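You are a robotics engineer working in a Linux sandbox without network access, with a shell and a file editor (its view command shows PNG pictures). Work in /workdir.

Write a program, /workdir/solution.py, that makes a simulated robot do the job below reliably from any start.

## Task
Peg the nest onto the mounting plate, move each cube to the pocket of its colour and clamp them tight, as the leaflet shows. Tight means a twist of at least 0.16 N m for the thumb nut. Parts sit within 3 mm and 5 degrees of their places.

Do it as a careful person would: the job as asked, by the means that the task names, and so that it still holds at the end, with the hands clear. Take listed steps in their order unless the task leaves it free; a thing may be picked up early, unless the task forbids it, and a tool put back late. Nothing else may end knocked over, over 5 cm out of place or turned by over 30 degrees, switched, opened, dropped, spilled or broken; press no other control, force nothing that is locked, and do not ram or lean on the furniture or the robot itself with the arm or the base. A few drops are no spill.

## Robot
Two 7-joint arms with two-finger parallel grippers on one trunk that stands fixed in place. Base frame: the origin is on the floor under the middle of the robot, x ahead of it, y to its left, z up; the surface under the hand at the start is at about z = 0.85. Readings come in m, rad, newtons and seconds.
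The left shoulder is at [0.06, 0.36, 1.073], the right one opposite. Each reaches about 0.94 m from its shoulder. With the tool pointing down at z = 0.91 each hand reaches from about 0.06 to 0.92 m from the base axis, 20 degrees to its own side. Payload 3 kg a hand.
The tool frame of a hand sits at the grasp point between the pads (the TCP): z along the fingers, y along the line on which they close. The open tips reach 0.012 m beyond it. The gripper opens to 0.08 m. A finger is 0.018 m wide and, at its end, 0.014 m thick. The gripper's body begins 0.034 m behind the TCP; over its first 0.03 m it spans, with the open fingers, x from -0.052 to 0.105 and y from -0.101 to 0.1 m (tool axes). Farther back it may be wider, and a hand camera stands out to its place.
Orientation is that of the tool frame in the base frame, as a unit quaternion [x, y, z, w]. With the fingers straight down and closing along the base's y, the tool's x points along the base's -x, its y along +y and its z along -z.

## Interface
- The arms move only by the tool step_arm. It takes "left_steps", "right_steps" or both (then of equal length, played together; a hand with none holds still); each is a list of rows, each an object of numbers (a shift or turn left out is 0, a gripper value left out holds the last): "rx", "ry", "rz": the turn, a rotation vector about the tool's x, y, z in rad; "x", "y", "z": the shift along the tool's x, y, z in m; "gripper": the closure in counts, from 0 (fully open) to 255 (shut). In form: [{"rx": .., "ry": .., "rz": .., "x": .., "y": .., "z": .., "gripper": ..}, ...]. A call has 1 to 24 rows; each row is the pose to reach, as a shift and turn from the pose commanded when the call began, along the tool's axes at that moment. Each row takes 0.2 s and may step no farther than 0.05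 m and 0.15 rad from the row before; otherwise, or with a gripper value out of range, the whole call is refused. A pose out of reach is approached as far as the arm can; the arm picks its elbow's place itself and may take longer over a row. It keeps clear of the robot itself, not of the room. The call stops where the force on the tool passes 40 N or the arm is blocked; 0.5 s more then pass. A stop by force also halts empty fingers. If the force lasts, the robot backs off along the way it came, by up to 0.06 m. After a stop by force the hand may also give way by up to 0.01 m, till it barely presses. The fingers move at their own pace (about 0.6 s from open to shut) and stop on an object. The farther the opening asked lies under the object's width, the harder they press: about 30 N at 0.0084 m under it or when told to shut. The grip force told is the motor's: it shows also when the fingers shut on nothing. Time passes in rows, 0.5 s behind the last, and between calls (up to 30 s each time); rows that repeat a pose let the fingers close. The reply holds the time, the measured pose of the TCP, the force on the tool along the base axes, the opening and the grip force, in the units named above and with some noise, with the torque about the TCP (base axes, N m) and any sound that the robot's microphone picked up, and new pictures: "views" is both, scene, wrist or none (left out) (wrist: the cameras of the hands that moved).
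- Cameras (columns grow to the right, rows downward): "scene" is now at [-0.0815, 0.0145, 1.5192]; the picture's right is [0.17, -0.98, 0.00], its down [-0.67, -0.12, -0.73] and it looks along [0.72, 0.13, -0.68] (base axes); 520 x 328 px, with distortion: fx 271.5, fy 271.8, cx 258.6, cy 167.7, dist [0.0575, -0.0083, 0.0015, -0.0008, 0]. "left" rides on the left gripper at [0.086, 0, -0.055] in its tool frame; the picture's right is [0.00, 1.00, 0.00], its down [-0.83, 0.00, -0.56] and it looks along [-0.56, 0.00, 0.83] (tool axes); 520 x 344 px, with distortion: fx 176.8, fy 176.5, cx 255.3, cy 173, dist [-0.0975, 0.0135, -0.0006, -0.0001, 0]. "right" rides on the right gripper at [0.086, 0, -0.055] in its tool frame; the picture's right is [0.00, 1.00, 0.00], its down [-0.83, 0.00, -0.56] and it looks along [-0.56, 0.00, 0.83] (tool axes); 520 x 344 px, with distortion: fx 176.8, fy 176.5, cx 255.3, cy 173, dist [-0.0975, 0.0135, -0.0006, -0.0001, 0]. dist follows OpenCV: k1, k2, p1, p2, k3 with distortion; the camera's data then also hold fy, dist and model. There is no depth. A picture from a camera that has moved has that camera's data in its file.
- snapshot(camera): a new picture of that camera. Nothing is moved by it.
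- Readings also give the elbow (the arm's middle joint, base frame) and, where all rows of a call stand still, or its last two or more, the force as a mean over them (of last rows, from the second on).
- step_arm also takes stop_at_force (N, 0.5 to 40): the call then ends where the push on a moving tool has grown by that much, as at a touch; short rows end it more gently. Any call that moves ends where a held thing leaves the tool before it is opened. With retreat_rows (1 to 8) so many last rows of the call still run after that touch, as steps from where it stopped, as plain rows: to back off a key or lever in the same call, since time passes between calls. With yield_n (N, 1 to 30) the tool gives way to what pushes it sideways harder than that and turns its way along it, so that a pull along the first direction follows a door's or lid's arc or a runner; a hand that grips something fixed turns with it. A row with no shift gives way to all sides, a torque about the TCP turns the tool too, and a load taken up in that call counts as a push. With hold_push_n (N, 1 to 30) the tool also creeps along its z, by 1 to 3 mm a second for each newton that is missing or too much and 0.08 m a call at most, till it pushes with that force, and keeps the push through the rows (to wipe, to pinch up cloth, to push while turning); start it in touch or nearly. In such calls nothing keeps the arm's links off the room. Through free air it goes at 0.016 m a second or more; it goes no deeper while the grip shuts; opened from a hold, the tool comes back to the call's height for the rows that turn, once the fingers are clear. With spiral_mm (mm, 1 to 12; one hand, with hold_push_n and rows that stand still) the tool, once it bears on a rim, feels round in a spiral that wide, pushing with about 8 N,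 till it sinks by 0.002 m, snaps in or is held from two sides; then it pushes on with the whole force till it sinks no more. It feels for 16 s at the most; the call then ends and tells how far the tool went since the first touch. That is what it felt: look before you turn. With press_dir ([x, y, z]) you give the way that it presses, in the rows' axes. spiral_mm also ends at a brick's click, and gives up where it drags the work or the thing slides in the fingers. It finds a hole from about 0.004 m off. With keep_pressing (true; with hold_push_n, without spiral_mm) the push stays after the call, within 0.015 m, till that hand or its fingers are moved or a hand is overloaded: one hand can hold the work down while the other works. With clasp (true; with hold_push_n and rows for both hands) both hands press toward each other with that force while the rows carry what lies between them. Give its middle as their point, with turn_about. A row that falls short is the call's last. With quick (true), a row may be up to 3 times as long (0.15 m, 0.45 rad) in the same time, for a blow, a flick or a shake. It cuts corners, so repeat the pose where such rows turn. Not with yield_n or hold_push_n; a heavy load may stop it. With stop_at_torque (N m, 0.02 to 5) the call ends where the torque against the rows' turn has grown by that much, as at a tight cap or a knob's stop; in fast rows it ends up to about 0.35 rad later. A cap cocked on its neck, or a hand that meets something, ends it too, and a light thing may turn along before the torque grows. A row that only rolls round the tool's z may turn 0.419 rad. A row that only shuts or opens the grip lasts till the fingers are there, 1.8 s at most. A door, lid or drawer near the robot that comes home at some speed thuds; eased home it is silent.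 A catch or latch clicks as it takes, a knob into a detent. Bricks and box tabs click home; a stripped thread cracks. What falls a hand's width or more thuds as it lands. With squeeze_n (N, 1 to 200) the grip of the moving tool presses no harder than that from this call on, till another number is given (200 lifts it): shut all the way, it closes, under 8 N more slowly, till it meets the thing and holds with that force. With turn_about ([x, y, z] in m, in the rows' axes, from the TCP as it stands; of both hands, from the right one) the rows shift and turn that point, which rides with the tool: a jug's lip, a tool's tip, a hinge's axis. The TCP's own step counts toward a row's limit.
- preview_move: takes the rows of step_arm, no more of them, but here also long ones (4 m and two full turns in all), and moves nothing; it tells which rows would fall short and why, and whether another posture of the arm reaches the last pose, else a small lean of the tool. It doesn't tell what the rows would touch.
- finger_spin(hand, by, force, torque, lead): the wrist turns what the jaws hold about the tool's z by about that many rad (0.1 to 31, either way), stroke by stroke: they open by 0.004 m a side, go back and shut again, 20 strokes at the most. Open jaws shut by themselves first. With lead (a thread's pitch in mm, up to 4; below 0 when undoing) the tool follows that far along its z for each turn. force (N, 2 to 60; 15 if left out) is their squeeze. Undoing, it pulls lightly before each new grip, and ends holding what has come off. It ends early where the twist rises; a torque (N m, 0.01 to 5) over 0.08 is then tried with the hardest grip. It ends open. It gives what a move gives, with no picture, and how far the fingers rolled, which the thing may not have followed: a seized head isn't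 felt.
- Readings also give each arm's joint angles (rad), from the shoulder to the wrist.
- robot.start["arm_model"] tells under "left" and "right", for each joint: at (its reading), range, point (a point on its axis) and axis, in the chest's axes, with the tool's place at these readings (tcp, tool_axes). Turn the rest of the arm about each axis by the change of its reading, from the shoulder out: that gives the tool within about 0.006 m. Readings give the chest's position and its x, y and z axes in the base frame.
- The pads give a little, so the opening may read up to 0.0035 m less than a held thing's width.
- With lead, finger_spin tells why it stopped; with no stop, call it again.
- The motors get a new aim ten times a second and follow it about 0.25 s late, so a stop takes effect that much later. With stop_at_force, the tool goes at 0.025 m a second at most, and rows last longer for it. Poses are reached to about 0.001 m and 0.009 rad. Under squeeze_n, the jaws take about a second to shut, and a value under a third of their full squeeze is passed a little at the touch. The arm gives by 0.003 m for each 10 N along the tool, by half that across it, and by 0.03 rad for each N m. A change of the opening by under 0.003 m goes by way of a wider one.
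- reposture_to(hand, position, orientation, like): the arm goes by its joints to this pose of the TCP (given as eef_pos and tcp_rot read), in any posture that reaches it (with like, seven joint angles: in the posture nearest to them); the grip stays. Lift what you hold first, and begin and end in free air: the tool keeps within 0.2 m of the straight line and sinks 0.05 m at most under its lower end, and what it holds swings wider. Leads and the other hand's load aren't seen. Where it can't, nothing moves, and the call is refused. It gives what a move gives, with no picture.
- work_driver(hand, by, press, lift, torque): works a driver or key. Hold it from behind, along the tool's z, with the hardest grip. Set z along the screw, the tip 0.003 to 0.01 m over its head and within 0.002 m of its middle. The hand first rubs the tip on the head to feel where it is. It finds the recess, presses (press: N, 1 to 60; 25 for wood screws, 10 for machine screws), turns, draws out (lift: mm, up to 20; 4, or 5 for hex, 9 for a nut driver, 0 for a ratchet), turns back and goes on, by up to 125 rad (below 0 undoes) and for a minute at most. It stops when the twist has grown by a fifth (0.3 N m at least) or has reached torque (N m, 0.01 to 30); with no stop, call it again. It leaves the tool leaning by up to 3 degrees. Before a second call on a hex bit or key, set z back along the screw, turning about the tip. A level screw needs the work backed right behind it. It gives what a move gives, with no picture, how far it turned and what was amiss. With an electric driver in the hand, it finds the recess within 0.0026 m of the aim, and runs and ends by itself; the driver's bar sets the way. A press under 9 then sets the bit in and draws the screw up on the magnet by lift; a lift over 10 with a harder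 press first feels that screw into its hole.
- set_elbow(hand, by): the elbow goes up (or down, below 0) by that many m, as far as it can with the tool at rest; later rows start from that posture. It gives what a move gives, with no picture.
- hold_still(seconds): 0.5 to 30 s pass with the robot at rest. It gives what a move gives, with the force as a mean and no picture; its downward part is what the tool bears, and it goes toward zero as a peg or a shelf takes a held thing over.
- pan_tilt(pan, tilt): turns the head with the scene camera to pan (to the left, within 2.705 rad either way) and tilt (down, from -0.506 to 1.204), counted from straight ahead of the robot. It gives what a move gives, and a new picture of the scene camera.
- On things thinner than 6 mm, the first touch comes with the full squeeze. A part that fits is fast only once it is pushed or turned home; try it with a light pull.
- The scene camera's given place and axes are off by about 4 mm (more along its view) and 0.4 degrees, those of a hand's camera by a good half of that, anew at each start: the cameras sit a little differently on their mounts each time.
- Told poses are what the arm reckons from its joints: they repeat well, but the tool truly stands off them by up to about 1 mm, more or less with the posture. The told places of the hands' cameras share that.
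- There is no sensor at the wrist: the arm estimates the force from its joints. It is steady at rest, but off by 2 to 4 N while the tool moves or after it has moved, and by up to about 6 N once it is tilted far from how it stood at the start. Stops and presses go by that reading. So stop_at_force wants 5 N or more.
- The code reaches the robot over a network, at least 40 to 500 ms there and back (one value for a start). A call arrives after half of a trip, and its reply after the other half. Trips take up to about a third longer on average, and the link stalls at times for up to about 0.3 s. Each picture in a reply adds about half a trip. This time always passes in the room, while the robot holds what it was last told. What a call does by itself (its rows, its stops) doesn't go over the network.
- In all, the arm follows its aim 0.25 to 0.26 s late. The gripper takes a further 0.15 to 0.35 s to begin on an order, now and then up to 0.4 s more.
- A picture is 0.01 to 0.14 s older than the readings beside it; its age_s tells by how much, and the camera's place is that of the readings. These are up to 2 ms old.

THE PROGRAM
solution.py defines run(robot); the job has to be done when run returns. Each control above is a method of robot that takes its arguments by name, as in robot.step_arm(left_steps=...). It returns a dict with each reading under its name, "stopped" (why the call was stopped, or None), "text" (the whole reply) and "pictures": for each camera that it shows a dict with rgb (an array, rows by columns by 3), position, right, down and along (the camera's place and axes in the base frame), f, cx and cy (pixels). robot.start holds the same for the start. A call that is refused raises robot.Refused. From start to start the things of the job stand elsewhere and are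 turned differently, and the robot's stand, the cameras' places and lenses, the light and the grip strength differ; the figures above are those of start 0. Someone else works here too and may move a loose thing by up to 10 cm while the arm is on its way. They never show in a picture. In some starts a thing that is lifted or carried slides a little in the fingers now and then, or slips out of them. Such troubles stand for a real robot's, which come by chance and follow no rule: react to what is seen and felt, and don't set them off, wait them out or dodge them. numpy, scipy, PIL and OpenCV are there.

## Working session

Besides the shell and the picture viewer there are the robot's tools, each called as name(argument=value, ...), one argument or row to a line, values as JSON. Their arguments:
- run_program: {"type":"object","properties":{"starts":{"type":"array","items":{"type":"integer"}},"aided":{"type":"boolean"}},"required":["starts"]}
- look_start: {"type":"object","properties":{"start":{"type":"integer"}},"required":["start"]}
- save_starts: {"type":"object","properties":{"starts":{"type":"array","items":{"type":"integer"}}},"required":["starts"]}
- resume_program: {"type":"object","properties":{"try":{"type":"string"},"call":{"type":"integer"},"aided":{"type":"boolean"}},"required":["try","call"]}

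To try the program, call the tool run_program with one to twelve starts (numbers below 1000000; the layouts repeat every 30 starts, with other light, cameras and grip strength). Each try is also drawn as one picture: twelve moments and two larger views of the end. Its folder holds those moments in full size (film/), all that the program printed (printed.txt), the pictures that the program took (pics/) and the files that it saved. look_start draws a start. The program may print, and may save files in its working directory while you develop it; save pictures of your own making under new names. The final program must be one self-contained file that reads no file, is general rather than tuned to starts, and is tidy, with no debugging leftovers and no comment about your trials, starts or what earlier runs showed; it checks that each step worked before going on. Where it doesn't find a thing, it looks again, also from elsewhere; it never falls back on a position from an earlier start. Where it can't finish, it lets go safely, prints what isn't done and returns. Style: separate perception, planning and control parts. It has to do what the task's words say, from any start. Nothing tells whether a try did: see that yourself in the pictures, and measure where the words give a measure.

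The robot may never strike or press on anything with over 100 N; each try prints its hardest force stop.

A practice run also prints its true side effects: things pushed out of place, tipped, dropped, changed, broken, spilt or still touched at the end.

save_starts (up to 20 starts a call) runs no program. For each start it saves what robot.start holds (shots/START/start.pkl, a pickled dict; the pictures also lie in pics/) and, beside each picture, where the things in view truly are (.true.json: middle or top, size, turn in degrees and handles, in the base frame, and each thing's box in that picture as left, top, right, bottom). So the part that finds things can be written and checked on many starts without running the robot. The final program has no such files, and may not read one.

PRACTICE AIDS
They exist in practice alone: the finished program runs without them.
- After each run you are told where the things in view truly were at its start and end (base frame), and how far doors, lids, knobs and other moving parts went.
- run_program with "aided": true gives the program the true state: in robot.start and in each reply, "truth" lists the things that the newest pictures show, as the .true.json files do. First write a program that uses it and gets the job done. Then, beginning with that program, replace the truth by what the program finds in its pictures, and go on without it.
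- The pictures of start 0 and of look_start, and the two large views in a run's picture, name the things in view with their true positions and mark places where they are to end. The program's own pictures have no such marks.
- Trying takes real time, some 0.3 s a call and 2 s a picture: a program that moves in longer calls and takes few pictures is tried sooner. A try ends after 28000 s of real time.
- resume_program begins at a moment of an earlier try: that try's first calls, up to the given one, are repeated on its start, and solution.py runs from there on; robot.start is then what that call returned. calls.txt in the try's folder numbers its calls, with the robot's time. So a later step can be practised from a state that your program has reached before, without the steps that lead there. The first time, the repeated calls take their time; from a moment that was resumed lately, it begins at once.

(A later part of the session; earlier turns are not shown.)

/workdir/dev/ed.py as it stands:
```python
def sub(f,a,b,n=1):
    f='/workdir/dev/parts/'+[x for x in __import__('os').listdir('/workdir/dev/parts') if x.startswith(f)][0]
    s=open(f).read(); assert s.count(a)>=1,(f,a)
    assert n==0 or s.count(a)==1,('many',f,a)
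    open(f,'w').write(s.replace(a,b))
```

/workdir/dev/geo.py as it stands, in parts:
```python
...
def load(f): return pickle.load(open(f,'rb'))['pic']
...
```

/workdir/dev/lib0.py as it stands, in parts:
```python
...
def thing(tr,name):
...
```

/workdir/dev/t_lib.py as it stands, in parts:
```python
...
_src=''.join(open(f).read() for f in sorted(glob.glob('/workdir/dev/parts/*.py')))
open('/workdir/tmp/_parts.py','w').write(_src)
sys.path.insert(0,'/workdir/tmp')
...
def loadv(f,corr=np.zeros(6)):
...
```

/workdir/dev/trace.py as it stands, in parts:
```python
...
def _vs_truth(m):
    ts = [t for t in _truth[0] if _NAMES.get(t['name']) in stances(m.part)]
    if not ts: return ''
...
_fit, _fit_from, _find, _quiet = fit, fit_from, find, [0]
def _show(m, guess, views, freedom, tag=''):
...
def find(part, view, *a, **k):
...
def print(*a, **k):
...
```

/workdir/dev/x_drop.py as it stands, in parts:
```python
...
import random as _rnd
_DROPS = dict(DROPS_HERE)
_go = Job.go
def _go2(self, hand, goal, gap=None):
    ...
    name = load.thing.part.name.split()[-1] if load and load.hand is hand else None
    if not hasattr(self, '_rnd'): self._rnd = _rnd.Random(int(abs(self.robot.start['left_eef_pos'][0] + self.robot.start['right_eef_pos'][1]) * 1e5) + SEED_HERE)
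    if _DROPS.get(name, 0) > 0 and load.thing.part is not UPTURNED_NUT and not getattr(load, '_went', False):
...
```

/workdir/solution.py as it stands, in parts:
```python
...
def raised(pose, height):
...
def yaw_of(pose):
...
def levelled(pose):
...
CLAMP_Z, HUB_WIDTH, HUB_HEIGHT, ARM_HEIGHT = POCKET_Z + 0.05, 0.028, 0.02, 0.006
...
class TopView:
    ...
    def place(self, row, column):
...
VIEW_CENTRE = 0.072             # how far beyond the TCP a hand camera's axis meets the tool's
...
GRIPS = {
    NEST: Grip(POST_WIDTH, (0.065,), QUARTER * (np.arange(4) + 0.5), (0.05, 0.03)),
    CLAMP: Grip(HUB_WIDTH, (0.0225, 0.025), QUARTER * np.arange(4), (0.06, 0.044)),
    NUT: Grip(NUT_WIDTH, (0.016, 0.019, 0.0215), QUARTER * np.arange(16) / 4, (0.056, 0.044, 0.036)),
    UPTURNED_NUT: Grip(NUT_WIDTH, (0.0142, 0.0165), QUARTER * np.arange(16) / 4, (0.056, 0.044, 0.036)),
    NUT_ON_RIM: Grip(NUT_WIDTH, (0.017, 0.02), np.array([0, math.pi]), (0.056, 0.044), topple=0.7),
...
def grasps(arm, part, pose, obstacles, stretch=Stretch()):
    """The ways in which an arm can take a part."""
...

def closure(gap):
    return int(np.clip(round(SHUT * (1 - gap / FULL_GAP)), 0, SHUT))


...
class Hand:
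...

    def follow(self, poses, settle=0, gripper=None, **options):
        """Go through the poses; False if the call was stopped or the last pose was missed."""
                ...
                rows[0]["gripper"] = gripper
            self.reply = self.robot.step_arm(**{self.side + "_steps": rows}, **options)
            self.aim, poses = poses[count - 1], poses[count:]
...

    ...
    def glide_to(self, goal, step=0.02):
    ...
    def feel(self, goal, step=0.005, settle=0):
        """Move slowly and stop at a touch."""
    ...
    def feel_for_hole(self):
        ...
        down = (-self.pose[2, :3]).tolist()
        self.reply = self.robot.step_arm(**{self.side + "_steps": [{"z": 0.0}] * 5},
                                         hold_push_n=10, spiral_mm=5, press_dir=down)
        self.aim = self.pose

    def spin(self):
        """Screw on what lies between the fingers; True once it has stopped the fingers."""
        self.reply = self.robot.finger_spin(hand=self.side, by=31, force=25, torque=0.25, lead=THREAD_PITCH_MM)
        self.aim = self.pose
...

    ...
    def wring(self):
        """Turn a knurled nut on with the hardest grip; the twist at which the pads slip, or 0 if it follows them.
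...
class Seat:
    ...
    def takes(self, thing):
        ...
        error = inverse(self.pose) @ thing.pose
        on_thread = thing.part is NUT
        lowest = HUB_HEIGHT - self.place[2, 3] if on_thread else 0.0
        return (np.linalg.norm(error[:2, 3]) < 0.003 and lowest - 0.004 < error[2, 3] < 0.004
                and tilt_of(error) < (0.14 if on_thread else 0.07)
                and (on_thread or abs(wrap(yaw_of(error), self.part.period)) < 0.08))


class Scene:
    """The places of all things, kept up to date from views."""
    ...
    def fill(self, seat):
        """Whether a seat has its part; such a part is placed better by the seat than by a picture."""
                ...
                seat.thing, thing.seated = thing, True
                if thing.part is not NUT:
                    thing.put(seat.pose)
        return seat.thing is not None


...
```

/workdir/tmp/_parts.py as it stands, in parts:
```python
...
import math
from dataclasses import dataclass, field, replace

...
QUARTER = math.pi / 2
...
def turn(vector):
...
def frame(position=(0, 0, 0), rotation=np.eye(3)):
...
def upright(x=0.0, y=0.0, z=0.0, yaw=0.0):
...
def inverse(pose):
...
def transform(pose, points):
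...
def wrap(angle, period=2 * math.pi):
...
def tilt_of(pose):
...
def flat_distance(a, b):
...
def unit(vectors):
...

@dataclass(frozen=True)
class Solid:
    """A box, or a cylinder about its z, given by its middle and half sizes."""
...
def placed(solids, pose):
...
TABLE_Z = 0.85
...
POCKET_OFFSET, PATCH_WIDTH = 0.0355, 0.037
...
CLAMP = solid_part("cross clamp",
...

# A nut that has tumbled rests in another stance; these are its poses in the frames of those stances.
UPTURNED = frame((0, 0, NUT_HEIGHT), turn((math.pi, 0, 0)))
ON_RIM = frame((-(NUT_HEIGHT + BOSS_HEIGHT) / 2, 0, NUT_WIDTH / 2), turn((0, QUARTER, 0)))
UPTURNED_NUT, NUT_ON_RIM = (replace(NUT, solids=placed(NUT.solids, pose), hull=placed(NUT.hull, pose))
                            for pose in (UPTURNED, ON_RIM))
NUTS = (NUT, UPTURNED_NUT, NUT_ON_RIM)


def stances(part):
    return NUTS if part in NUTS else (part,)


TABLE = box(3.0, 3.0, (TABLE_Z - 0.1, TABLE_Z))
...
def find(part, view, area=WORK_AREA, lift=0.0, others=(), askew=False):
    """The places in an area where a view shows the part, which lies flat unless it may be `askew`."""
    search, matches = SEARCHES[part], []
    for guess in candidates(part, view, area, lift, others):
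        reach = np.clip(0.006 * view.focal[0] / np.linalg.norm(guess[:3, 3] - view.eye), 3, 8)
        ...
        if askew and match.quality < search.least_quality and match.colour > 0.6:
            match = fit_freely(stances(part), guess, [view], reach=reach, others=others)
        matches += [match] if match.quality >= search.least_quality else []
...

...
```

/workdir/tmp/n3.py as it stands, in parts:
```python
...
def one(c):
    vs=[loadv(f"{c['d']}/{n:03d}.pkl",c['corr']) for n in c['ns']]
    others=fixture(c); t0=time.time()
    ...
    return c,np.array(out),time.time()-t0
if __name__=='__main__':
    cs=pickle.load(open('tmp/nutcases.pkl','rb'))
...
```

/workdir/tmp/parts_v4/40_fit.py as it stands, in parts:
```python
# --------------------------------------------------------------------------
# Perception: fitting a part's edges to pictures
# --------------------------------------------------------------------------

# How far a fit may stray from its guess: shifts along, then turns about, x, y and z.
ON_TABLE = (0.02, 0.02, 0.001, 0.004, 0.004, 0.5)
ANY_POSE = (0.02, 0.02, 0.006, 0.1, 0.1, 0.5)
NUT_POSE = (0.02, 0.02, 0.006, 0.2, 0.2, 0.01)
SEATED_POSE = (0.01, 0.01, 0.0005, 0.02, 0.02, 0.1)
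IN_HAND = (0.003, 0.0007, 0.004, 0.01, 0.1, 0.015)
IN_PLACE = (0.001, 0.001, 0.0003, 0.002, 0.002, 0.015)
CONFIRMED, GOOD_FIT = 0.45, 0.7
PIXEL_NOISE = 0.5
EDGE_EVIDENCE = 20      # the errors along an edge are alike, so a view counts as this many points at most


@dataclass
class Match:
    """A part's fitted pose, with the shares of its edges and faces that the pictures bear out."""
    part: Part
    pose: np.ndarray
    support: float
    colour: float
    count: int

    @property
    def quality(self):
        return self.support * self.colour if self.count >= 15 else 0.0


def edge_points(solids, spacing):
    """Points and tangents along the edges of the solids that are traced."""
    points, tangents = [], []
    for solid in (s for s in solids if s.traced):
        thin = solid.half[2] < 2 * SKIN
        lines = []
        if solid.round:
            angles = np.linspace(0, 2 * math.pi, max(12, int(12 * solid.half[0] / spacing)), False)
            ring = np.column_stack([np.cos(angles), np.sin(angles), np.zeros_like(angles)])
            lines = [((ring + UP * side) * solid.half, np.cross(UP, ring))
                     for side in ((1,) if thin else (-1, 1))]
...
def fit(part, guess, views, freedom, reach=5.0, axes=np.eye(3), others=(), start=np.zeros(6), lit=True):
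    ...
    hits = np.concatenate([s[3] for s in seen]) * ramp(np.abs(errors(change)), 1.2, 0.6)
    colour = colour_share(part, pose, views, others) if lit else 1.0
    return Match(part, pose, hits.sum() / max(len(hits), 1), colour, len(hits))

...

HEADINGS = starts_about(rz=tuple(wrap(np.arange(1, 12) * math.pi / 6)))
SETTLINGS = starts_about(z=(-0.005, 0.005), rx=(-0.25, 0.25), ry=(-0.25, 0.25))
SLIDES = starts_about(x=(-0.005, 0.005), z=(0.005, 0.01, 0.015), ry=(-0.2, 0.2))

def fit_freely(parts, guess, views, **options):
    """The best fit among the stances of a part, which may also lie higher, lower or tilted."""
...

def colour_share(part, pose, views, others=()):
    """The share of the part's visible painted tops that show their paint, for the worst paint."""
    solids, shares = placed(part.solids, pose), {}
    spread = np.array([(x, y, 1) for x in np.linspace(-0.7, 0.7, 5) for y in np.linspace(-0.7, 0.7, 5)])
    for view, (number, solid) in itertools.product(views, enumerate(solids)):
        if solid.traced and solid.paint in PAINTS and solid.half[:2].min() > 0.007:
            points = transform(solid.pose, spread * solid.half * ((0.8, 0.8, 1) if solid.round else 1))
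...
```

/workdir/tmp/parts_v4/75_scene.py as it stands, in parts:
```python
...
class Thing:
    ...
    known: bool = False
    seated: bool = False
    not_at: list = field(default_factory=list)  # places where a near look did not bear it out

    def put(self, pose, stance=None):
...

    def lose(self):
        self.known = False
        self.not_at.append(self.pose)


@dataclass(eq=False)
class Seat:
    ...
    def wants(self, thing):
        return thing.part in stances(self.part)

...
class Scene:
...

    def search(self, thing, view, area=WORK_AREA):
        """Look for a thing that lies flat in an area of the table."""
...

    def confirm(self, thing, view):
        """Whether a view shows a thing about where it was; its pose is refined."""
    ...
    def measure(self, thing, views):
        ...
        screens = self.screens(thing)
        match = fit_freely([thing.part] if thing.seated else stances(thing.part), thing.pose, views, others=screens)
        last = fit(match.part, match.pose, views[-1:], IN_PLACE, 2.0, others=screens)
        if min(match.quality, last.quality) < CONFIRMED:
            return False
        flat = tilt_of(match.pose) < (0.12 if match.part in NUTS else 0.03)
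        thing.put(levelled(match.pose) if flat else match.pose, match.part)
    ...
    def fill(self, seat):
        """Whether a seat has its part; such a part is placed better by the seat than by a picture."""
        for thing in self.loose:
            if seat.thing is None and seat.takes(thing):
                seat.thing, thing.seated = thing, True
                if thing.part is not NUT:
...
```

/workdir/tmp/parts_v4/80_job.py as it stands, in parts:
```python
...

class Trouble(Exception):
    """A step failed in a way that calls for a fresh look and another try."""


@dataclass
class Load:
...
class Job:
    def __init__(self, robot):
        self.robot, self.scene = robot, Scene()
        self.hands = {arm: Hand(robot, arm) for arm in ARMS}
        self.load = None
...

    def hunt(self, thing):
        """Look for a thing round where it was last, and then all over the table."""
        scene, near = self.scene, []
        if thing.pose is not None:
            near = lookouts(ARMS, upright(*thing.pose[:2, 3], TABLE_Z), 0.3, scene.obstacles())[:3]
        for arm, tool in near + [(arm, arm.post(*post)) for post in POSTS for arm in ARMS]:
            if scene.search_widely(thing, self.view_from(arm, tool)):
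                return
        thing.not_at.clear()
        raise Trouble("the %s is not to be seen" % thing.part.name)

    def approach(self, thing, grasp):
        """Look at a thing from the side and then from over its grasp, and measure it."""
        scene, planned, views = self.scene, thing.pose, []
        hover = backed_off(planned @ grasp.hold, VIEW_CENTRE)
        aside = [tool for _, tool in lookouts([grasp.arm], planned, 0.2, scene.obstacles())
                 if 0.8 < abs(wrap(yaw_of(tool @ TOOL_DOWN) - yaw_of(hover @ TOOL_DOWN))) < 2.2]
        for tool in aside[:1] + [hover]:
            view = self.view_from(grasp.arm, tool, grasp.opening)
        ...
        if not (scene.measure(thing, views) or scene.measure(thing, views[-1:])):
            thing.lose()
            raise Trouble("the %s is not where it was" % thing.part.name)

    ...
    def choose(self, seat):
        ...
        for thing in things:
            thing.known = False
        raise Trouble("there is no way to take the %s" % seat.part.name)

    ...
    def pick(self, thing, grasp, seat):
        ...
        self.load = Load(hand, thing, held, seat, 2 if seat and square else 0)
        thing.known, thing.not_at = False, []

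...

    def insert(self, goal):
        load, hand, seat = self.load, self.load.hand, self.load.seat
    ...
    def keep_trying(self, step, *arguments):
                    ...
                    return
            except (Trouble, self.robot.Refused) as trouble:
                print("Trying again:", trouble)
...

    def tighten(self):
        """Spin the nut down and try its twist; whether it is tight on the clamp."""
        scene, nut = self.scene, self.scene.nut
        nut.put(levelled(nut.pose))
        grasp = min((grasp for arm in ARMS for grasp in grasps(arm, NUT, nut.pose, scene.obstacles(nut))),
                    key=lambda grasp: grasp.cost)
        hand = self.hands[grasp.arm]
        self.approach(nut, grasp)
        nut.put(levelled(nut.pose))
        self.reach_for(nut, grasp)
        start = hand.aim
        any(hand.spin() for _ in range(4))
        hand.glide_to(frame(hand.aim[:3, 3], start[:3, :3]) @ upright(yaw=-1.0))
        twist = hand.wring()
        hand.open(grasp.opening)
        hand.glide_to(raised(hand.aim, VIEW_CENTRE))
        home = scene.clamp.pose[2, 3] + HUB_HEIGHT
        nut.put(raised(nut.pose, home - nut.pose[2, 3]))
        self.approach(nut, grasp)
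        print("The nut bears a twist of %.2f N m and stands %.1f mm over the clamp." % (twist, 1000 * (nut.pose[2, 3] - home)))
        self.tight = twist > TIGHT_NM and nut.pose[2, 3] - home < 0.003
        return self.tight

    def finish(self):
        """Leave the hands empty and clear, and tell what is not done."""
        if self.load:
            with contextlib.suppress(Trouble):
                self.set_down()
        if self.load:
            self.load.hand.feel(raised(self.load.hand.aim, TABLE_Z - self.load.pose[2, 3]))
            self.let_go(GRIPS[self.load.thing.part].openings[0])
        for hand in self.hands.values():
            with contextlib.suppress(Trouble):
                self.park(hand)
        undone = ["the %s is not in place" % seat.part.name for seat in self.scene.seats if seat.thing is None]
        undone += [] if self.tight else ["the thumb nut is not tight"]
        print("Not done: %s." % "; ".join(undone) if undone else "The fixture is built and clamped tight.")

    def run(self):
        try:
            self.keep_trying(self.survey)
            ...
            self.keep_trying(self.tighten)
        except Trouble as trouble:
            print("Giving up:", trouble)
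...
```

```bash
cd /workdir && cat > tmp/n4.py <<'EOF'
import pickle,numpy as np
np.set_printoptions(precision=1, suppress=True, linewidth=170)
R=pickle.load(open('tmp/n3.pkl','rb'))
rows=[]
for c,o,_ in R:
    t=c['truth']; far=np.linalg.norm(c['guess']-t['centre'])>0.05
    q=o[:,2]*o[:,3]*(o[:,4]>=15)
    g=[np.isin(o[:,0],k) for k in ((0,2),(1,3),(4,5,6))]
    b=[np.flatnonzero(m)[q[m].argmax()] for m in g]
    best=b[int(np.argmax(q[b]))]
    e=(o[best,6:9]-t['centre'])*1000
    s='%s %3d tt%3d z%.3f '%(c['d'][5:].replace('start',''),c['ns'][1],t['tilt'],t['centre'][2])+' | '.join('%.2f*%.2f t%3.0f'%(o[i,2],o[i,3],o[i,5]) for i in b)+' e%s dt%3.0f'%(e,o[best,5]-t['tilt'])
    rows.append((far,t['tilt'],round(t['centre'][2],2),q[b],s,np.linalg.norm(e),abs(o[best,5]-t['tilt']),o[b][:,2],o[b][:,3]))
print('ghost max q',max(r[3].max() for r in rows if r[0]))
for r in sorted(rows,key=lambda r:r[1]):
    if not r[0] and (r[1]>25 or r[5]>2.5 or r[6]>8 or r[3][1]/r[3][0]>0.85 or r[3][0]<0.6): print(r[4])
for z in (0.86,0.95,0.96):
    a=[r for r in rows if not r[0] and r[1]<25 and r[2]==z]
    print(z,len(a),'q',np.percentile([r[3][0] for r in a],[0,10,50,100])*100,'iou',np.percentile([r[8][0] for r in a],[0,10,50,100])*100,'ratio',np.percentile([r[3][1]/r[3][0] for r in a],[0,50,90,100])*100,'rim',np.percentile([r[3][2]/r[3][0] for r in a],[0,50,90,100])*100)
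EOF
python3 tmp/n4.py
```

```text
ghost max q 0.06244391609523856
020_61 174 tt  0 z0.957 0.76*0.70 t  4 | 0.43*0.76 t153 | 0.52*0.69 t 40 e[-0.2  0.8 -1.1] dt  4
020_61 193 tt  0 z0.949 0.73*0.71 t  5 | 0.45*0.76 t148 | 0.49*0.71 t 33 e[-0.1  2.   0.4] dt  5
020_64 147 tt  0 z0.957 0.69*0.73 t  5 | 0.41*0.80 t152 | 0.53*0.72 t 39 e[-0.6  1.2 -0.8] dt  5
020_64 167 tt  0 z0.949 0.66*0.73 t  4 | 0.41*0.75 t159 | 0.43*0.73 t 39 e[-0.8  1.2 -0.4] dt  4
020_66 160 tt  0 z0.957 0.72*0.69 t  5 | 0.47*0.68 t158 | 0.52*0.69 t 41 e[-0.8  0.5 -1.2] dt  5
020_66 205 tt  0 z0.949 0.66*0.70 t  2 | 0.41*0.72 t155 | 0.46*0.69 t 81 e[-0.8  1.7  0.5] dt  2
020_67 207 tt  0 z0.949 0.78*0.71 t  5 | 0.54*0.67 t175 | 0.53*0.69 t 40 e[-0.6 -0.8  0. ] dt  5
020_70 171 tt  0 z0.957 0.69*0.70 t  6 | 0.46*0.70 t174 | 0.51*0.71 t 40 e[ 0.7 -1.1 -0.7] dt  6
020_70 190 tt  0 z0.949 0.62*0.71 t  4 | 0.39*0.73 t152 | 0.40*0.70 t 37 e[ 0.4 -0.6 -0.4] dt  4
020_74 190 tt  0 z0.957 0.78*0.74 t  4 | 0.51*0.71 t177 | 0.52*0.71 t 40 e[ 0.6 -0.4 -0.5] dt  4
020_74 211 tt  0 z0.949 0.68*0.73 t  3 | 0.43*0.72 t158 | 0.45*0.72 t 36 e[ 0.3 -0.8  0. ] dt  3
020_79 174 tt  0 z0.957 0.84*0.70 t  5 | 0.51*0.71 t175 | 0.58*0.70 t 40 e[-0.4  0.3 -1.2] dt  5
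020_79 192 tt  0 z0.949 0.76*0.71 t  4 | 0.52*0.67 t175 | 0.57*0.69 t 39 e[-0.4  0.7 -0.3] dt  4
020_83 174 tt  0 z0.957 0.81*0.70 t  4 | 0.56*0.70 t175 | 0.57*0.73 t 39 e[ 0.6  0.3 -1. ] dt  4
020_83 229 tt  0 z0.949 0.79*0.70 t  5 | 0.58*0.66 t175 | 0.55*0.68 t 38 e[-0.1  0.4 -0.4] dt  5
020_86 251 tt  0 z0.957 0.76*0.72 t  4 | 0.52*0.69 t176 | 0.53*0.71 t 39 e[-1.4 -0.6 -0.2] dt  4
020_86 271 tt  0 z0.949 0.70*0.72 t  4 | 0.47*0.73 t159 | 0.49*0.70 t 40 e[-0.9 -0.6 -0.3] dt  4
028_102 174 tt  0 z0.957 0.75*0.66 t  6 | 0.43*0.78 t148 | 0.54*0.66 t 36 e[-0.3 -0.5 -1.2] dt  6
028_102 218 tt  0 z0.949 0.67*0.65 t  9 | 0.48*0.61 t152 | 0.50*0.64 t137 e[-0.  -0.4 -0.5] dt  9
028_105 191 tt  0 z0.957 0.83*0.71 t  4 | 0.53*0.68 t175 | 0.56*0.69 t 42 e[-1.2 -1.  -0.8] dt  4
028_105 244 tt  0 z0.949 0.79*0.71 t  4 | 0.53*0.68 t175 | 0.52*0.70 t 39 e[-1.  -1.1 -0.5] dt  4
028_105 298 tt  0 z0.949 0.80*0.71 t  4 | 0.54*0.68 t176 | 0.56*0.70 t 39 e[-1.  -0.7  0.2] dt  4
028_106 172 tt  0 z0.957 0.84*0.70 t  5 | 0.44*0.80 t151 | 0.59*0.70 t 38 e[-0.1  0.6 -1. ] dt  5
028_106 224 tt  0 z0.949 0.75*0.69 t  6 | 0.54*0.67 t147 | 0.59*0.68 t 35 e[-0.1  0.7  0.6] dt  6
028_107 178 tt  0 z0.957 0.81*0.71 t  5 | 0.51*0.72 t173 | 0.58*0.72 t 39 e[ 0.6  0.7 -1.1] dt  5
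028_107 225 tt  0 z0.949 0.70*0.70 t  7 | 0.50*0.68 t174 | 0.56*0.70 t 40 e[0.  0.4 0.3] dt  7
028_110 147 tt  0 z0.858 0.88*0.89 t  9 | 0.62*0.87 t167 | 0.69*0.86 t 51 e[-0.5  0.4 -0.3] dt  9
028_110 215 tt  0 z0.949 0.76*0.71 t  4 | 0.53*0.67 t171 | 0.56*0.72 t 35 e[-1.1  0.  -0.3] dt  4
028_112 203 tt  0 z0.957 0.84*0.69 t  5 | 0.54*0.71 t174 | 0.58*0.70 t 40 e[ 0.4  1.3 -1.1] dt  5
028_112 252 tt  0 z0.949 0.75*0.69 t  5 | 0.54*0.66 t175 | 0.61*0.68 t 39 e[-0.   1.5  0.3] dt  5
028_114 159 tt  0 z0.957 0.72*0.68 t  5 | 0.49*0.67 t174 | 0.51*0.67 t 40 e[ 1.5 -0.3 -0.7] dt  5
028_114 210 tt  0 z0.949 0.60*0.68 t  5 | 0.46*0.64 t172 | 0.45*0.64 t 44 e[ 0.9 -0.9 -0.2] dt  5
028_116 190 tt  0 z0.957 0.80*0.70 t  4 | 0.53*0.67 t176 | 0.55*0.70 t 39 e[-1.5  0.8 -0.4] dt  4
028_116 237 tt  0 z0.949 0.69*0.70 t  3 | 0.45*0.72 t154 | 0.49*0.65 t132 e[-1.9  0.4  0.3] dt  3
028_117 173 tt  0 z0.957 0.84*0.70 t  5 | 0.52*0.69 t152 | 0.59*0.71 t 38 e[ 0.9 -0.6 -0.8] dt  5
028_117 222 tt  0 z0.949 0.81*0.70 t  5 | 0.58*0.66 t175 | 0.58*0.66 t 40 e[ 0.4 -0.7  0.1] dt  5
028_93 161 tt  0 z0.957 0.76*0.68 t  7 | 0.56*0.65 t154 | 0.59*0.66 t 40 e[-0.1 -0.7 -0.7] dt  7
028_93 209 tt  0 z0.949 0.74*0.65 t  6 | 0.54*0.64 t174 | 0.54*0.66 t 38 e[-0.4  0.1 -0.5] dt  6
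028_95 171 tt  0 z0.957 0.71*0.71 t  3 | 0.47*0.68 t175 | 0.53*0.68 t 41 e[ 0.8 -1.3  0.1] dt  3
028_95 215 tt  0 z0.949 0.71*0.70 t  3 | 0.45*0.72 t153 | 0.48*0.69 t 43 e[0.5 0.1 1.5] dt  3
030_120 187 tt  0 z0.858 0.83*0.91 t  8 | 0.58*0.89 t173 | 0.64*0.89 t 34 e[-0.6 -1.1  0.3] dt  8
030_120 273 tt  0 z0.957 0.79*0.74 t  5 | 0.52*0.73 t176 | 0.51*0.74 t 39 e[-0.8 -0.8 -0.9] dt  5
030_120 313 tt  0 z0.949 0.75*0.73 t  4 | 0.50*0.70 t175 | 0.51*0.71 t 40 e[-1.2 -0.  -0.1] dt  4
030_122 288 tt  0 z0.949 0.60*0.72 t  3 | 0.42*0.73 t157 | 0.43*0.70 t 39 e[-0.8  1.4  0. ] dt  3
030_128 257 tt  0 z0.957 0.83*0.71 t  4 | 0.56*0.72 t175 | 0.57*0.71 t 41 e[-0.7 -0.4 -1.6] dt  4
030_128 300 tt  0 z0.949 0.83*0.69 t  5 | 0.60*0.66 t176 | 0.63*0.67 t 42 e[-0.4 -0.7  0.1] dt  5
030_131 406 tt  0 z0.957 0.83*0.68 t  4 | 0.54*0.69 t174 | 0.56*0.68 t 38 e[-1.   0.3 -0.7] dt  4
030_131 453 tt  0 z0.949 0.71*0.68 t  6 | 0.54*0.64 t175 | 0.55*0.67 t 38 e[-1.2  0.2 -0.1] dt  6
030_138 250 tt  0 z0.957 0.80*0.70 t  6 | 0.56*0.70 t175 | 0.57*0.70 t 41 e[ 0.2 -0.4  0.4] dt  6
030_138 290 tt  0 z0.949 0.82*0.68 t  6 | 0.58*0.64 t175 | 0.57*0.67 t 40 e[0.5 0.1 0.7] dt  6
030_141 293 tt  0 z0.949 0.73*0.68 t  6 | 0.55*0.66 t176 | 0.55*0.67 t 37 e[ 0.1  1.5 -0. ] dt  6
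030_145 196 tt  0 z0.862 0.73*0.74 t  6 | 0.55*0.80 t151 | 0.60*0.74 t 36 e[-0.6  0.  -0.9] dt  6
030_145 211 tt  0 z0.862 0.81*0.70 t  4 | 0.57*0.69 t175 | 0.59*0.71 t 40 e[-0.9  0.6 -0.4] dt  4
030_145 226 tt  0 z0.862 0.79*0.75 t  5 | 0.58*0.74 t176 | 0.57*0.78 t 36 e[-0.4 -0.1 -0.8] dt  5
030_145 297 tt  0 z0.957 0.82*0.70 t  4 | 0.46*0.78 t151 | 0.55*0.68 t 37 e[ 0.4 -0.2 -2.1] dt  4
030_145 340 tt  0 z0.949 0.77*0.68 t  6 | 0.51*0.73 t148 | 0.53*0.69 t 87 e[-0.3 -0.7 -0.2] dt  6
030_138 234 tt 46 z0.933 0.70*0.72 t 37 | 0.53*0.72 t149 | 0.72*0.69 t 54 e[-0.  -1.8 -2.2] dt -9
030_131 374 tt 68 z0.860 0.36*0.65 t 29 | 0.43*0.54 t134 | 0.62*0.82 t 70 e[ 0.5  1.6 -0.8] dt  2
030_129 263 tt 69 z0.929 0.48*0.63 t 31 | 0.43*0.61 t158 | 0.59*0.75 t 65 e[ 0.6 -2.5 -2.5] dt -4
030_131 204 tt 90 z0.863 0.45*0.63 t 27 | 0.45*0.64 t148 | 0.63*0.88 t 91 e[ 1.5  0.6 -1.5] dt  1
030_131 214 tt 90 z0.863 0.40*0.61 t 29 | 0.43*0.64 t171 | 0.71*0.85 t 90 e[ 0.8  1.3 -0.3] dt -0
030_131 228 tt 90 z0.863 0.44*0.73 t 22 | 0.53*0.68 t174 | 0.83*0.86 t 91 e[-1.1  0.1  1.2] dt  1
030_131 290 tt 90 z0.863 0.58*0.67 t 37 | 0.54*0.70 t149 | 0.74*0.84 t 94 e[-0.3  0.3  0. ] dt  4
030_131 312 tt 90 z0.863 0.51*0.64 t 26 | 0.49*0.62 t167 | 0.78*0.84 t 92 e[-1.3  0.1  1.3] dt  2
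030_131 358 tt 90 z0.863 0.54*0.76 t 30 | 0.53*0.75 t156 | 0.81*0.89 t 89 e[-1.4 -0.  -0. ] dt -1
030_145 241 tt128 z0.865 0.43*0.74 t 28 | 0.45*0.78 t137 | 0.62*0.75 t122 e[0.8 1.7 0. ] dt -6
030_145 255 tt128 z0.865 0.45*0.69 t 31 | 0.51*0.73 t148 | 0.69*0.87 t125 e[-1.6  0.4  0.4] dt -3
030_120 212 tt144 z0.864 0.57*0.80 t 34 | 0.75*0.86 t144 | 0.74*0.88 t141 e[-1.6 -0.7 -0.1] dt -3
030_120 228 tt144 z0.864 0.59*0.84 t 35 | 0.72*0.87 t144 | 0.72*0.87 t141 e[-1.7 -1.  -0.3] dt -0
028_118 145 tt180 z0.858 0.80*0.91 t  5 | 0.87*0.92 t179 | 0.77*0.88 t 40 e[-0.1 -1.1 -0.3] dt -1
028_118 164 tt180 z0.949 0.81*0.66 t  4 | 0.76*0.68 t175 | 0.62*0.65 t 53 e[ 0.7 -0.2 -5.4] dt-176
028_118 180 tt180 z0.878 0.35*0.78 t 23 | 0.49*0.73 t173 | 0.35*0.76 t 92 e[ 0.2 -0.1 -0.1] dt -7
028_118 190 tt180 z0.878 0.35*0.75 t 26 | 0.48*0.60 t178 | 0.34*0.64 t133 e[ 1.7 -2.2  2.7] dt -2
028_118 236 tt180 z0.878 0.43*0.71 t 22 | 0.48*0.68 t166 | 0.37*0.67 t125 e[2.1 1.3 0.1] dt-14
028_118 260 tt180 z0.878 0.45*0.72 t 25 | 0.56*0.64 t177 | 0.41*0.61 t132 e[ 0.4 -0.9 -0.5] dt -3
028_118 310 tt180 z0.878 0.43*0.64 t  6 | 0.53*0.66 t177 | 0.36*0.68 t 93 e[-0.5 -0.4 -0.1] dt -3
030_120 242 tt180 z0.858 0.81*0.93 t  6 | 0.79*0.93 t176 | 0.72*0.91 t 40 e[-1.3 -1.2 -5.6] dt-174
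030_122 205 tt180 z0.858 0.68*0.87 t  5 | 0.70*0.85 t178 | 0.60*0.85 t 42 e[-0.7  0.8 -1.4] dt -2
030_128 226 tt180 z0.858 0.68*0.91 t  8 | 0.70*0.91 t173 | 0.64*0.89 t 61 e[-0.9  0.6 -0.5] dt -7
030_138 198 tt180 z0.858 0.69*0.88 t  5 | 0.67*0.88 t176 | 0.58*0.87 t 65 e[-0.6 -1.5 -5.9] dt-175
030_138 213 tt180 z0.858 0.43*0.81 t 21 | 0.46*0.74 t146 | 0.48*0.80 t 41 e[-0.2 -1.8 -2. ] dt-139
030_138 219 tt180 z0.858 0.65*0.90 t 18 | 0.64*0.90 t176 | 0.60*0.86 t 54 e[-0.4 -2.8 -6.9] dt-162
030_145 267 tt180 z0.858 0.61*0.81 t  7 | 0.63*0.81 t176 | 0.54*0.82 t129 e[-0.8  0.8 -0.3] dt -4
0.86 49 q [54.  65.9 78.4 89.1] iou [70.3 76.7 90.8 94.2] ratio [62.6 66.5 70.3 80.3] rim [63.8 72.4 79.7 89.2]
0.95 28 q [40.8 43.7 50.9 57.5] iou [65.1 67.8 70.4 73.1] ratio [61.9 67.2 71.8 72.5] rim [64.6 69.5 76.9 79.5]
0.96 27 q [48.3 49.8 56.8 62.3] iou [65.9 68.3 70.1 74.6] ratio [60.  64.9 68.2 70.5] rim [64.3 69.4 74.8 77.1]
```

```bash
cd /workdir && cat > tmp/e1.py <<'EOF'
import sys; sys.path.insert(0,'dev')
from ed import sub
# models
sub('20','''# A nut that has tumbled rests in another stance; these are its poses in the frames of those stances.
UPTURNED = frame((0, 0, NUT_HEIGHT), turn((math.pi, 0, 0)))
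ON_RIM = frame((-(NUT_HEIGHT + BOSS_HEIGHT) / 2, 0, NUT_WIDTH / 2), turn((0, QUARTER, 0)))
UPTURNED_NUT, NUT_ON_RIM = (replace(NUT, solids=placed(NUT.solids, pose), hull=placed(NUT.hull, pose))
                            for pose in (UPTURNED, ON_RIM))
NUTS = (NUT, UPTURNED_NUT, NUT_ON_RIM)


def stances(part):
    return NUTS if part in NUTS else (part,)
''','''# A nut that has tumbled rests in another stance; these are its poses in the frames of those stances.
KNURL_Z = (NUT_HEIGHT + BOSS_HEIGHT) / 2
ON_RIM = frame((-KNURL_Z, 0, NUT_WIDTH / 2), turn((0, QUARTER, 0)))
UPTURNED = frame((0, 0, NUT_HEIGHT), turn((math.pi, 0, 0)))
NUT_ON_RIM, UPTURNED_NUT = (replace(NUT, solids=placed(NUT.solids, pose), hull=placed(NUT.hull, pose))
                            for pose in (ON_RIM, UPTURNED))
NUTS = (NUT, NUT_ON_RIM, UPTURNED_NUT)


def kind(part):
    return NUT if part in NUTS else part
''')
# fit
sub('40','NUT_POSE = (0.02, 0.02, 0.006, 0.2, 0.2, 0.01)','NUT_POSE = (0.01, 0.01, 0.006, 0.2, 0.2, 0.2)')
sub('40','''    colour = colour_share(part, pose, views, others) if lit else 1.0
''','''    colour = colour_share(part, pose, views, others) if lit else 1.0
''')
sub('40','''HEADINGS = starts_about(rz=tuple(wrap(np.arange(1, 12) * math.pi / 6)))
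''','')
s=open('dev/parts/40_fit.py').read()
a=s.index('def fit_freely'); b=s.index('def colour_share')
s=s[:a]+'''def fit_freely(part, guess, views, **options):
    """Fit a part that may also lie higher, lower or tilted."""
    return fit_from(SETTLINGS, part, guess, views, ANY_POSE, GOOD_FIT, **options)


'''+s[b:]
s=s.replace('''    solids, shares = placed(part.solids, pose), {}
    spread''','''    solids, shares = placed(part.solids, pose), {}
    if part in NUTS:
        return float(ramp(gold_overlap(solids, views, others), 0.2, 0.7))
    spread''')
open('dev/parts/40_fit.py','w').write(s)
open('dev/parts/45_nut.py','w').write('''# --------------------------------------------------------------------------
# Perception: the nut, which is small, glares and may lie any way up
# --------------------------------------------------------------------------

PATCH = np.array([point for point in plane_grid(((-0.024, 0.024),) * 2, 0.0015, 0).reshape(-1, 3)
                  if np.linalg.norm(point) < 0.024])
# The tilts of its axis from which the nut is fitted, each with a number of headings.
NUT_TILTS = ((0, 1), (0.45, 6), (0.97, 8), (QUARTER, 12), (2.17, 8), (2.69, 6), (math.pi, 1))
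UPTURNED_ODDS = 1.14    # the boss of an upturned nut has faint edges, which lower the support of a true fit


def gold_round(view, middle):
    """Points round a place, square to the line of sight, and how much each shows gold or glare."""
    sight = unit(middle - view.eye)
    across = unit(np.cross(sight, view.pose[:3, 1]))
    points = middle + PATCH @ [across, np.cross(sight, across), sight]
    rgb, seen = view.sample(view.project(points)), view.sees(points)
    gold = likeness("gold", rgb)
    glare = ramp(rgb[:, 1], 1.25, 1.55) * (1 - gold)
    return points[seen], gold[seen], glare[seen]


def gold_overlap(solids, views, others):
    """The share that a nut's outline and the patches of gold in the views have in common."""
    paints = np.array([solid.paint for solid in solids] + ["hidden"] * len(others) + ["beside"])
    both = either = 0.0
    for view in views:
        points, gold, glare = gold_round(view, solids[0].pose[:3, 3])
        met = paints[cast(view.eye, points - view.eye, solids + list(others))[1]]
        inside, outside = met == "gold", np.isin(met, ("hidden", "beside"))
        both += gold[inside].sum() + min(glare[inside].sum(), 3 * gold[inside].sum())
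        either += inside.sum() + gold[outside].sum()
    return both / max(either, 20)


def gold_middle(views, guess):
    """The place near a guess at which the lines of sight to the patches of gold meet."""
    middle = guess
    for _ in range(5):
        stiffness, pull = 0.01 * np.eye(3), 0.01 * guess
        for view in views:
            points, gold, glare = gold_round(view, middle)
            if gold.sum() > 10:
                sight = unit(np.average(points, 0, gold + 0.3 * glare) - view.eye)
                across = np.eye(3) - np.outer(sight, sight)
                stiffness, pull = stiffness + across, pull + across @ view.eye
        middle = np.linalg.solve(stiffness, pull)
    return middle


def in_stance(match):
    """A match of the nut, told in the stance that is nearest to how it lies."""
    tilt, (x, y, _) = tilt_of(match.pose), match.pose[:3, 2]
    own = upright(*match.pose[:3, 3], math.atan2(y, x)) @ frame(rotation=turn((0, tilt, 0)))
    nearest = round(tilt / QUARTER)
    return replace(match, part=NUTS[nearest], pose=own @ inverse((np.eye(4), ON_RIM, UPTURNED)[nearest]))


def fit_nut(stance, guess, views, **options):
    """Fit the nut from all directions of its axis."""
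    middle = gold_middle(views, (guess @ stance.solids[0].pose)[:3, 3])
    starts = [upright(*middle, heading) @ frame(rotation=turn((0, tilt, 0))) @ upright(z=-KNURL_Z)
              for tilt, count in NUT_TILTS for heading in np.linspace(0, 2 * math.pi, count, False)]
    matches = [in_stance(fit(NUT, start, views, NUT_POSE, **options)) for start in starts]
    return max(matches, key=lambda match: match.quality * (UPTURNED_ODDS if match.part is UPTURNED_NUT else 1))


''')
# find
sub('50','''    search, matches = SEARCHES[part], []
    for guess in candidates''','''    search, matches = SEARCHES[part], []
    for guess in candidates''')
sub('50','fit_freely(stances(part), guess, [view], reach=reach, others=others)','fit_freely(part, guess, [view], reach=reach, others=others)')
# scene
sub('75','''    seated: bool = False
    not_at: list = field(default_factory=list)  # places where a near look did not bear it out
''','''    seated: bool = False
''')
sub('75','''
    def lose(self):
        self.known = False
        self.not_at.append(self.pose)
''','')
sub('10','from dataclasses import dataclass, field, replace','from dataclasses import dataclass, replace')
sub('75','return thing.part in stances(self.part)','return kind(thing.part) is self.part')
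s=open('dev/parts/75_scene.py').read()
a=s.index('    def search(self'); b=s.index('    def confirm(')
s=s[:a]+'''    def _matches(self, thing, view, area, lift=0.0, askew=False):
        """Where a view shows a thing; places that others of its kind take do not count."""
        taken = [other.pose for other in self._known([thing]) if other.part is thing.part]
        return [match for match in find(kind(thing.part), view, area, lift, self.screens(thing), askew)
                if all(np.linalg.norm((match.pose - pose)[:3, 3]) > 0.035 for pose in taken)]

    def search(self, thing, view, area=WORK_AREA):
        """Look for a thing that lies flat in an area of the table."""
        matches = self._matches(thing, view, area)
        if matches:
            best = max(matches, key=lambda match: match.quality)
            thing.put(best.pose, best.part)
        return bool(matches)

    def sightings(self, thing, view):
        """Where a thing that has dropped may lie, on the table or on the fixture; one view leaves the level open."""
        levels = [(WORK_AREA, 0.0)] + [(around(self.plate.pose, 0.16), lift) for lift in FIXTURE_LIFTS]
        return [match for area, lift in levels for match in self._matches(thing, view, area, lift, True)]

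    def locate(self, thing, sightings, views):
        """Measure a thing at that one of its sightings which the last view bears out best."""
        screens = self.screens(thing)
        best = max(sightings, key=lambda s: s.quality * (0.1 + colour_share(s.part, s.pose, views[-1:], screens)))
        thing.put(best.pose, best.part)
        return self.measure(thing, views)

'''+s[b:]
s=s.replace('''        match = fit_freely([thing.part] if thing.seated else stances(thing.part), thing.pose, views, others=screens)
''','''        match = (fit_nut if thing.part in NUTS else fit_freely)(thing.part, thing.pose, views, others=screens)
''')
s=s.replace('(0.12 if match.part in NUTS else 0.03)','(0.2 if match.part in NUTS else 0.03)')
s=s.replace('''        """Whether a seat has its part; such a part is placed better by the seat than by a picture."""
''','''        """Whether a seat has its part; such a part is placed better by the seat than by a picture."""
        if seat.thing is not None and not seat.takes(seat.thing):
            seat.thing.seated, seat.thing = False, None
''')
open('dev/parts/75_scene.py','w').write(s)
# job
s=open('dev/parts/80_job.py').read()
a=s.index('    def hunt('); b=s.index('    def approach(')
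s=s[:a]+'''    def hunt(self, thing):
        """Look for a thing round where it was last, and then all over the table, till two views bear it out."""
        scene, near, doubtful = self.scene, [], []
        if thing.pose is not None:
            near = lookouts(ARMS, upright(*thing.pose[:2, 3], TABLE_Z), 0.3, scene.obstacles())[:3]
        for arm, tool in near + [(arm, arm.post(*post)) for post in POSTS for arm in ARMS]:
            view = self.view_from(arm, tool)
            if sightings := scene.sightings(thing, view):
                best = max(sightings, key=lambda s: s.quality - any(flat_distance(s.pose, d) < 0.02 for d in doubtful))
                thing.put(best.pose, best.part)
                views = (self.view_from(*look) for look in second_looks(view, best.pose, scene.obstacles()))
                if any(scene.locate(thing, sightings, [view, second]) for second in views):
                    return
                thing.known = False
                doubtful.append(best.pose)
        raise Trouble("the %s is not to be seen" % thing.part.name)

'''+s[b:]
s=s.replace('            thing.lose()\n','            thing.known = False\n').replace('thing.known, thing.not_at = False, []','thing.known = False')
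open('dev/parts/80_job.py','w').write(s)
sub('60','''@dataclass(frozen=True)
class Stretch:''','''def second_looks(view, spot, obstacles, count=3):
    """A few lookouts that see a spot along lines well apart from a view's and from each other's."""
    sights, chosen = [unit(spot[:3, 3] - view.eye)], []
    for arm, tool in lookouts(ARMS, spot, 0.23, obstacles):
        sight = unit(spot[:3, 3] - transform(tool, HAND_CAMERA))
        if len(chosen) < count and max(sight @ other for other in sights) < math.cos(0.5):
            sights.append(sight)
            chosen.append((arm, tool))
    return chosen


@dataclass(frozen=True)
class Stretch:''')
EOF
python3 tmp/e1.py && sed -i "s/_NAMES.get(t\['name'\]) in stances(m.part)/_NAMES.get(t['name']) is kind(m.part)/" dev/trace.py && cat >> dev/trace.py <<'EOF'
_fit_nut = fit_nut
def fit_nut(stance, guess, views, **k):
    _quiet[0] += 1; m = _fit_nut(stance, guess, views, **k); _quiet[0] -= 1
    _show(m, guess, views, NUT_POSE, 'nutfit'); return m
EOF
grep -n "stances\|not_at\|HEADINGS" dev/parts/*.py; sh dev/build.sh && cat > tmp/n5.py <<'EOF'
import sys; sys.path.insert(0,'/workdir/dev'); sys.path.insert(0,'/workdir/tmp')
from t_lib import *
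from multiprocessing import Pool
def fixture(c):
    x,y,z,yaw=c['plate']; P=upright(x,y,z,math.radians(yaw))
    s=placed(BACKDROP,P)
    for col,i,j in POCKETS: s+=placed(CUBES[col].hull,P@upright(i*POCKET_OFFSET,j*POCKET_OFFSET,POCKET_Z))
    return s+placed(CLAMP.hull,P@upright(z=CLAMP_Z,yaw=QUARTER/2))
def one(c):
    vs=[loadv(f"{c['d']}/{n:03d}.pkl",c['corr']) for n in c['ns']]
    others=fixture(c); t=c['truth']
    m=fit_nut(NUT,upright(*c['guess']),vs,others=others)
    last=fit(m.part,m.pose,vs[-1:],IN_PLACE,2.0,others=others)
    own=m.pose@{NUT:np.eye(4),UPTURNED_NUT:UPTURNED,NUT_ON_RIM:ON_RIM}[m.part]
    return c,m.quality,last.quality,math.degrees(tilt_of(own)),(transform(own,[0,0,0.008])-t['centre'])*1000,NUTS.index(m.part)
if __name__=='__main__':
    cs=[r[0] for r in pickle.load(open('tmp/n3.pkl','rb'))]
    with Pool(2) as P: R=P.map(one,cs,1)
    pickle.dump(R,open('tmp/n5.pkl','wb'))
    far=[r for r in R if np.linalg.norm(r[0]['guess']-r[0]['truth']['centre'])>0.05]
    print('ghost',max(r[1] for r in far))
    near=[r for r in R if np.linalg.norm(r[0]['guess']-r[0]['truth']['centre'])<=0.05]
    for c,q,l,tilt,e,k in near:
        t=c['truth']
        if min(q,l)<0.55 or abs(tilt-t['tilt'])>9 or np.linalg.norm(e)>2.7: print(c['d'],c['ns'],t['tilt'],t['centre'][2],'q %.2f last %.2f tilt %.0f'%(q,l,tilt),e,k)
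    print(len(near),np.percentile([min(r[1:3]) for r in near],[0,5,10,50]))
EOF
OMP_NUM_THREADS=1 OPENBLAS_NUM_THREADS=1 timeout 570 python3 tmp/n5.py
```

```text
dev/parts/20_models.py:71:# A nut that has tumbled rests in another stance; these are its poses in the frames of those stances.
ghost 0.006667041438703291
runs/020_start70 [188, 190] 0 0.949 q 0.62 last 0.53 tilt 4 [ 0.46 -0.61 -0.39] 0
runs/028_start110 [145, 147] 0 0.858 q 0.88 last 0.93 tilt 9 [-0.5   0.41 -0.3 ] 0
runs/028_start118 [178, 180] 180 0.878 q 0.49 last 0.48 tilt 173 [ 0.44 -0.06 -0.37] 2
runs/028_start118 [188, 190] 180 0.878 q 0.40 last 0.51 tilt 179 [ 1.76 -2.32  2.92] 2
runs/028_start118 [234, 236] 180 0.878 q 0.49 last 0.49 tilt 174 [0.9  0.48 0.62] 2
runs/028_start118 [258, 260] 180 0.878 q 0.49 last 0.52 tilt 177 [ 0.34 -0.92 -0.39] 2
runs/028_start118 [308, 310] 180 0.878 q 0.48 last 0.48 tilt 177 [ 0.33 -0.43 -0.62] 2
runs/030_start122 [286, 288] 0 0.949 q 0.60 last 0.54 tilt 4 [-0.82  1.43 -0.01] 0
runs/030_start131 [212, 214] 90 0.863 q 0.71 last 0.50 tilt 90 [ 0.84  1.31 -0.31] 1
runs/030_start138 [196, 198] 180 0.858 q 0.67 last 0.66 tilt 176 [-0.24 -1.91 -1.97] 2
runs/030_start138 [211, 213] 180 0.858 q 0.46 last 0.29 tilt 146 [-1.27 -2.73  1.25] 2
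runs/030_start145 [265, 267] 180 0.858 q 0.63 last 0.63 tilt 153 [ 0.9  -1.97 -0.65] 2
132 [0.29 0.52 0.6  0.77]
```

```bash
cd /workdir && cat > tmp/n6.py <<'EOF'
import pickle,numpy as np
R=pickle.load(open('tmp/n3.pkl','rb'))
for bonus in (1,1.03,1.06,1.1):
  bad=[]
  for c,o,_ in R:
    t=c['truth']
    if np.linalg.norm(c['guess']-t['centre'])>0.05: continue
    tilt=o[:,5]; q=o[:,2]*np.clip((o[:,3]-0.2)/0.5,0,1)*np.where(tilt>135,1.14,1)*np.where(np.abs((tilt+45)%90-45)<11.5,bonus,1)
    b=q.argmax(); f=tilt[b] if abs((tilt[b]+45)%90-45)>11.5 else round(tilt[b]/90)*90
    if abs(f-t['tilt'])>8: bad.append('%s:%d %d->%d'%(c['d'][-3:],c['ns'][1],t['tilt'],f))
  print(bonus,bad)
EOF
python3 tmp/n6.py
```

```text
1 ['118:236 180->166', '138:213 180->145']
1.03 ['118:236 180->166', '138:213 180->145']
1.06 ['118:236 180->166', '138:213 180->145']
1.1 ['138:213 180->145']
```

```bash
cd /workdir && cat > tmp/e2.py <<'EOF'
import sys; sys.path.insert(0,'dev')
from ed import sub
sub('80','''class Trouble(Exception):
    """A step failed in a way that calls for a fresh look and another try."""


''','')
sub('70','''def closure(gap):''','''class Trouble(Exception):
    """A step failed in a way that calls for a fresh look and another try."""


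def closure(gap):''')
sub('70','''    def follow(self, poses''','''    def _order(self, control, **arguments):
        try:
            self.reply = control(**arguments)
        except self.robot.Refused as refusal:
            raise Trouble("the robot refused a move: %s" % refusal) from refusal

    def follow(self, poses''')
sub('70','''self.reply = self.robot.step_arm(**{self.side + "_steps": rows}, **options)''','''self._order(self.robot.step_arm, **{self.side + "_steps": rows}, **options)''')
sub('70','''        self.reply = self.robot.step_arm(**{self.side + "_steps": [{"z": 0.0}] * 5},
                                         hold_push_n=10, spiral_mm=5, press_dir=down)
''','''        self._order(self.robot.step_arm, **{self.side + "_steps": [{"z": 0.0}] * 5},
                    hold_push_n=10, spiral_mm=5, press_dir=down)
''')
sub('70','self.reply = self.robot.finger_spin(hand=self.side,','self._order(self.robot.finger_spin, hand=self.side,')
sub('80','except (Trouble, self.robot.Refused) as trouble:','except Trouble as trouble:')
sub('80','        self.robot, self.scene = robot, Scene()\n','        self.scene = Scene()\n')
s=open('dev/parts/80_job.py').read()
a=s.index('    def tighten('); b=s.index('    def run(self)')
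s=s[:a]+'''    def tighten(self):
        """Spin the nut down and try its twist; whether it is tight on the clamp."""
        scene, nut, seat = self.scene, self.scene.nut, self.scene.seats[-1]
        if not scene.fill(seat):
            self.keep_trying(self.fetch, seat)
        options = [grasp for arm in ARMS for grasp in grasps(arm, NUT, levelled(nut.pose), scene.obstacles(nut))]
        if not options:
            raise Trouble("there is no way to get at the thumb nut")
        grasp = min(options, key=lambda grasp: grasp.cost)
        hand = self.hands[grasp.arm]
        self.approach(nut, grasp)
        if not scene.fill(seat):
            raise Trouble("the thumb nut is not on the stud")
        self.reach_for(nut, grasp)
        start = hand.aim
        any(hand.spin() for _ in range(4))
        hand.glide_to(frame(hand.aim[:3, 3], start[:3, :3]) @ upright(yaw=-1.0))
        twist = hand.wring()
        hand.open(grasp.opening)
        hand.glide_to(raised(hand.aim, VIEW_CENTRE))
        home = scene.clamp.pose[2, 3] + HUB_HEIGHT
        nut.put(raised(nut.pose, home - nut.pose[2, 3]))
        self.approach(nut, grasp)
        play = nut.pose[2, 3] - home
        print("The thumb nut bears a twist of %.2f N m and stands %.1f mm over the clamp." % (twist, 1000 * play))
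        self.tight = twist > TIGHT_NM and play < 0.003
        return self.tight

    def finish(self):
        """Leave the hands empty and clear, and tell what is not done."""
        for release in (self.set_down, self.lower_load):
            with contextlib.suppress(Trouble):
                if self.load:
                    release()
        for hand in self.hands.values():
            with contextlib.suppress(Trouble):
                self.park(hand)
        undone = ["the %s is not in place" % seat.part.name for seat in self.scene.seats if seat.thing is None]
        undone += [] if self.tight else ["the thumb nut is not tight"]
        print("Not done: %s." % "; ".join(undone) if undone else "The fixture is built and clamped tight.")

'''+s[b:]
s=s.replace('''    def insert(self, goal):''','''    def lower_load(self):
        """Put the thing in the hand down on whatever lies right under it."""
        load = self.load
        load.hand.feel(raised(load.hand.aim, TABLE_Z - load.pose[2, 3]))
        self.let_go(GRIPS[load.thing.part].openings[0])

    def insert(self, goal):''')
open('dev/parts/80_job.py','w').write(s)
sub('75','''        on_thread = thing.part is NUT
        lowest = HUB_HEIGHT - self.place[2, 3] if on_thread else 0.0
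        return (np.linalg.norm(error[:2, 3]) < 0.003 and lowest - 0.004 < error[2, 3] < 0.004
                and tilt_of(error) < (0.14 if on_thread else 0.07)
                and (on_thread or abs(wrap(yaw_of(error), self.part.period)) < 0.08))
''','''        aside, height = np.linalg.norm(error[:2, 3]), error[2, 3]
        if thing.part is NUT:
            return aside < 0.006 and HUB_HEIGHT - self.place[2, 3] - 0.004 < height < 0.004 and tilt_of(error) < 0.2
        return (aside < 0.003 and abs(height) < 0.004 and tilt_of(error) < 0.07
                and abs(wrap(yaw_of(error), self.part.period)) < 0.08)
''')
sub('75','''                if thing.part is not NUT:
                    thing.put(seat.pose)
''','''                thing.put(levelled(thing.pose) if thing.part is NUT else seat.pose)
''')
EOF
python3 tmp/e2.py && sed -i 's/self\.robot\./hand.robot./g' dev/x_drop.py && sed -e "s/DROPS_HERE/nut=3/" -e "s/SEED_HERE/2/" dev/x_drop.py > tmp/xd.py && sh dev/build.sh tmp/xd.py && grep -n "robot" dev/x_drop.py dev/mkresume.py | cut -c1-150; python3 -m pyflakes solution.py 2>&1 | head
```

```text
dev/x_drop.py:9:    if not hasattr(self, '_rnd'): self._rnd = _rnd.Random(int(abs(hand.robot.start['left_eef_pos'][0] + hand.robot.start['right_eef_po
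dev/x_drop.py:17:            hand.reply = hand.robot.step_arm(**{hand.side + '_steps': rows}); hand.aim = hand.pose
dev/mkresume.py:25:def _init2(self,robot):
dev/mkresume.py:26:    _init(self,robot); s=self.scene
python3.13: No module named pyflakes
```

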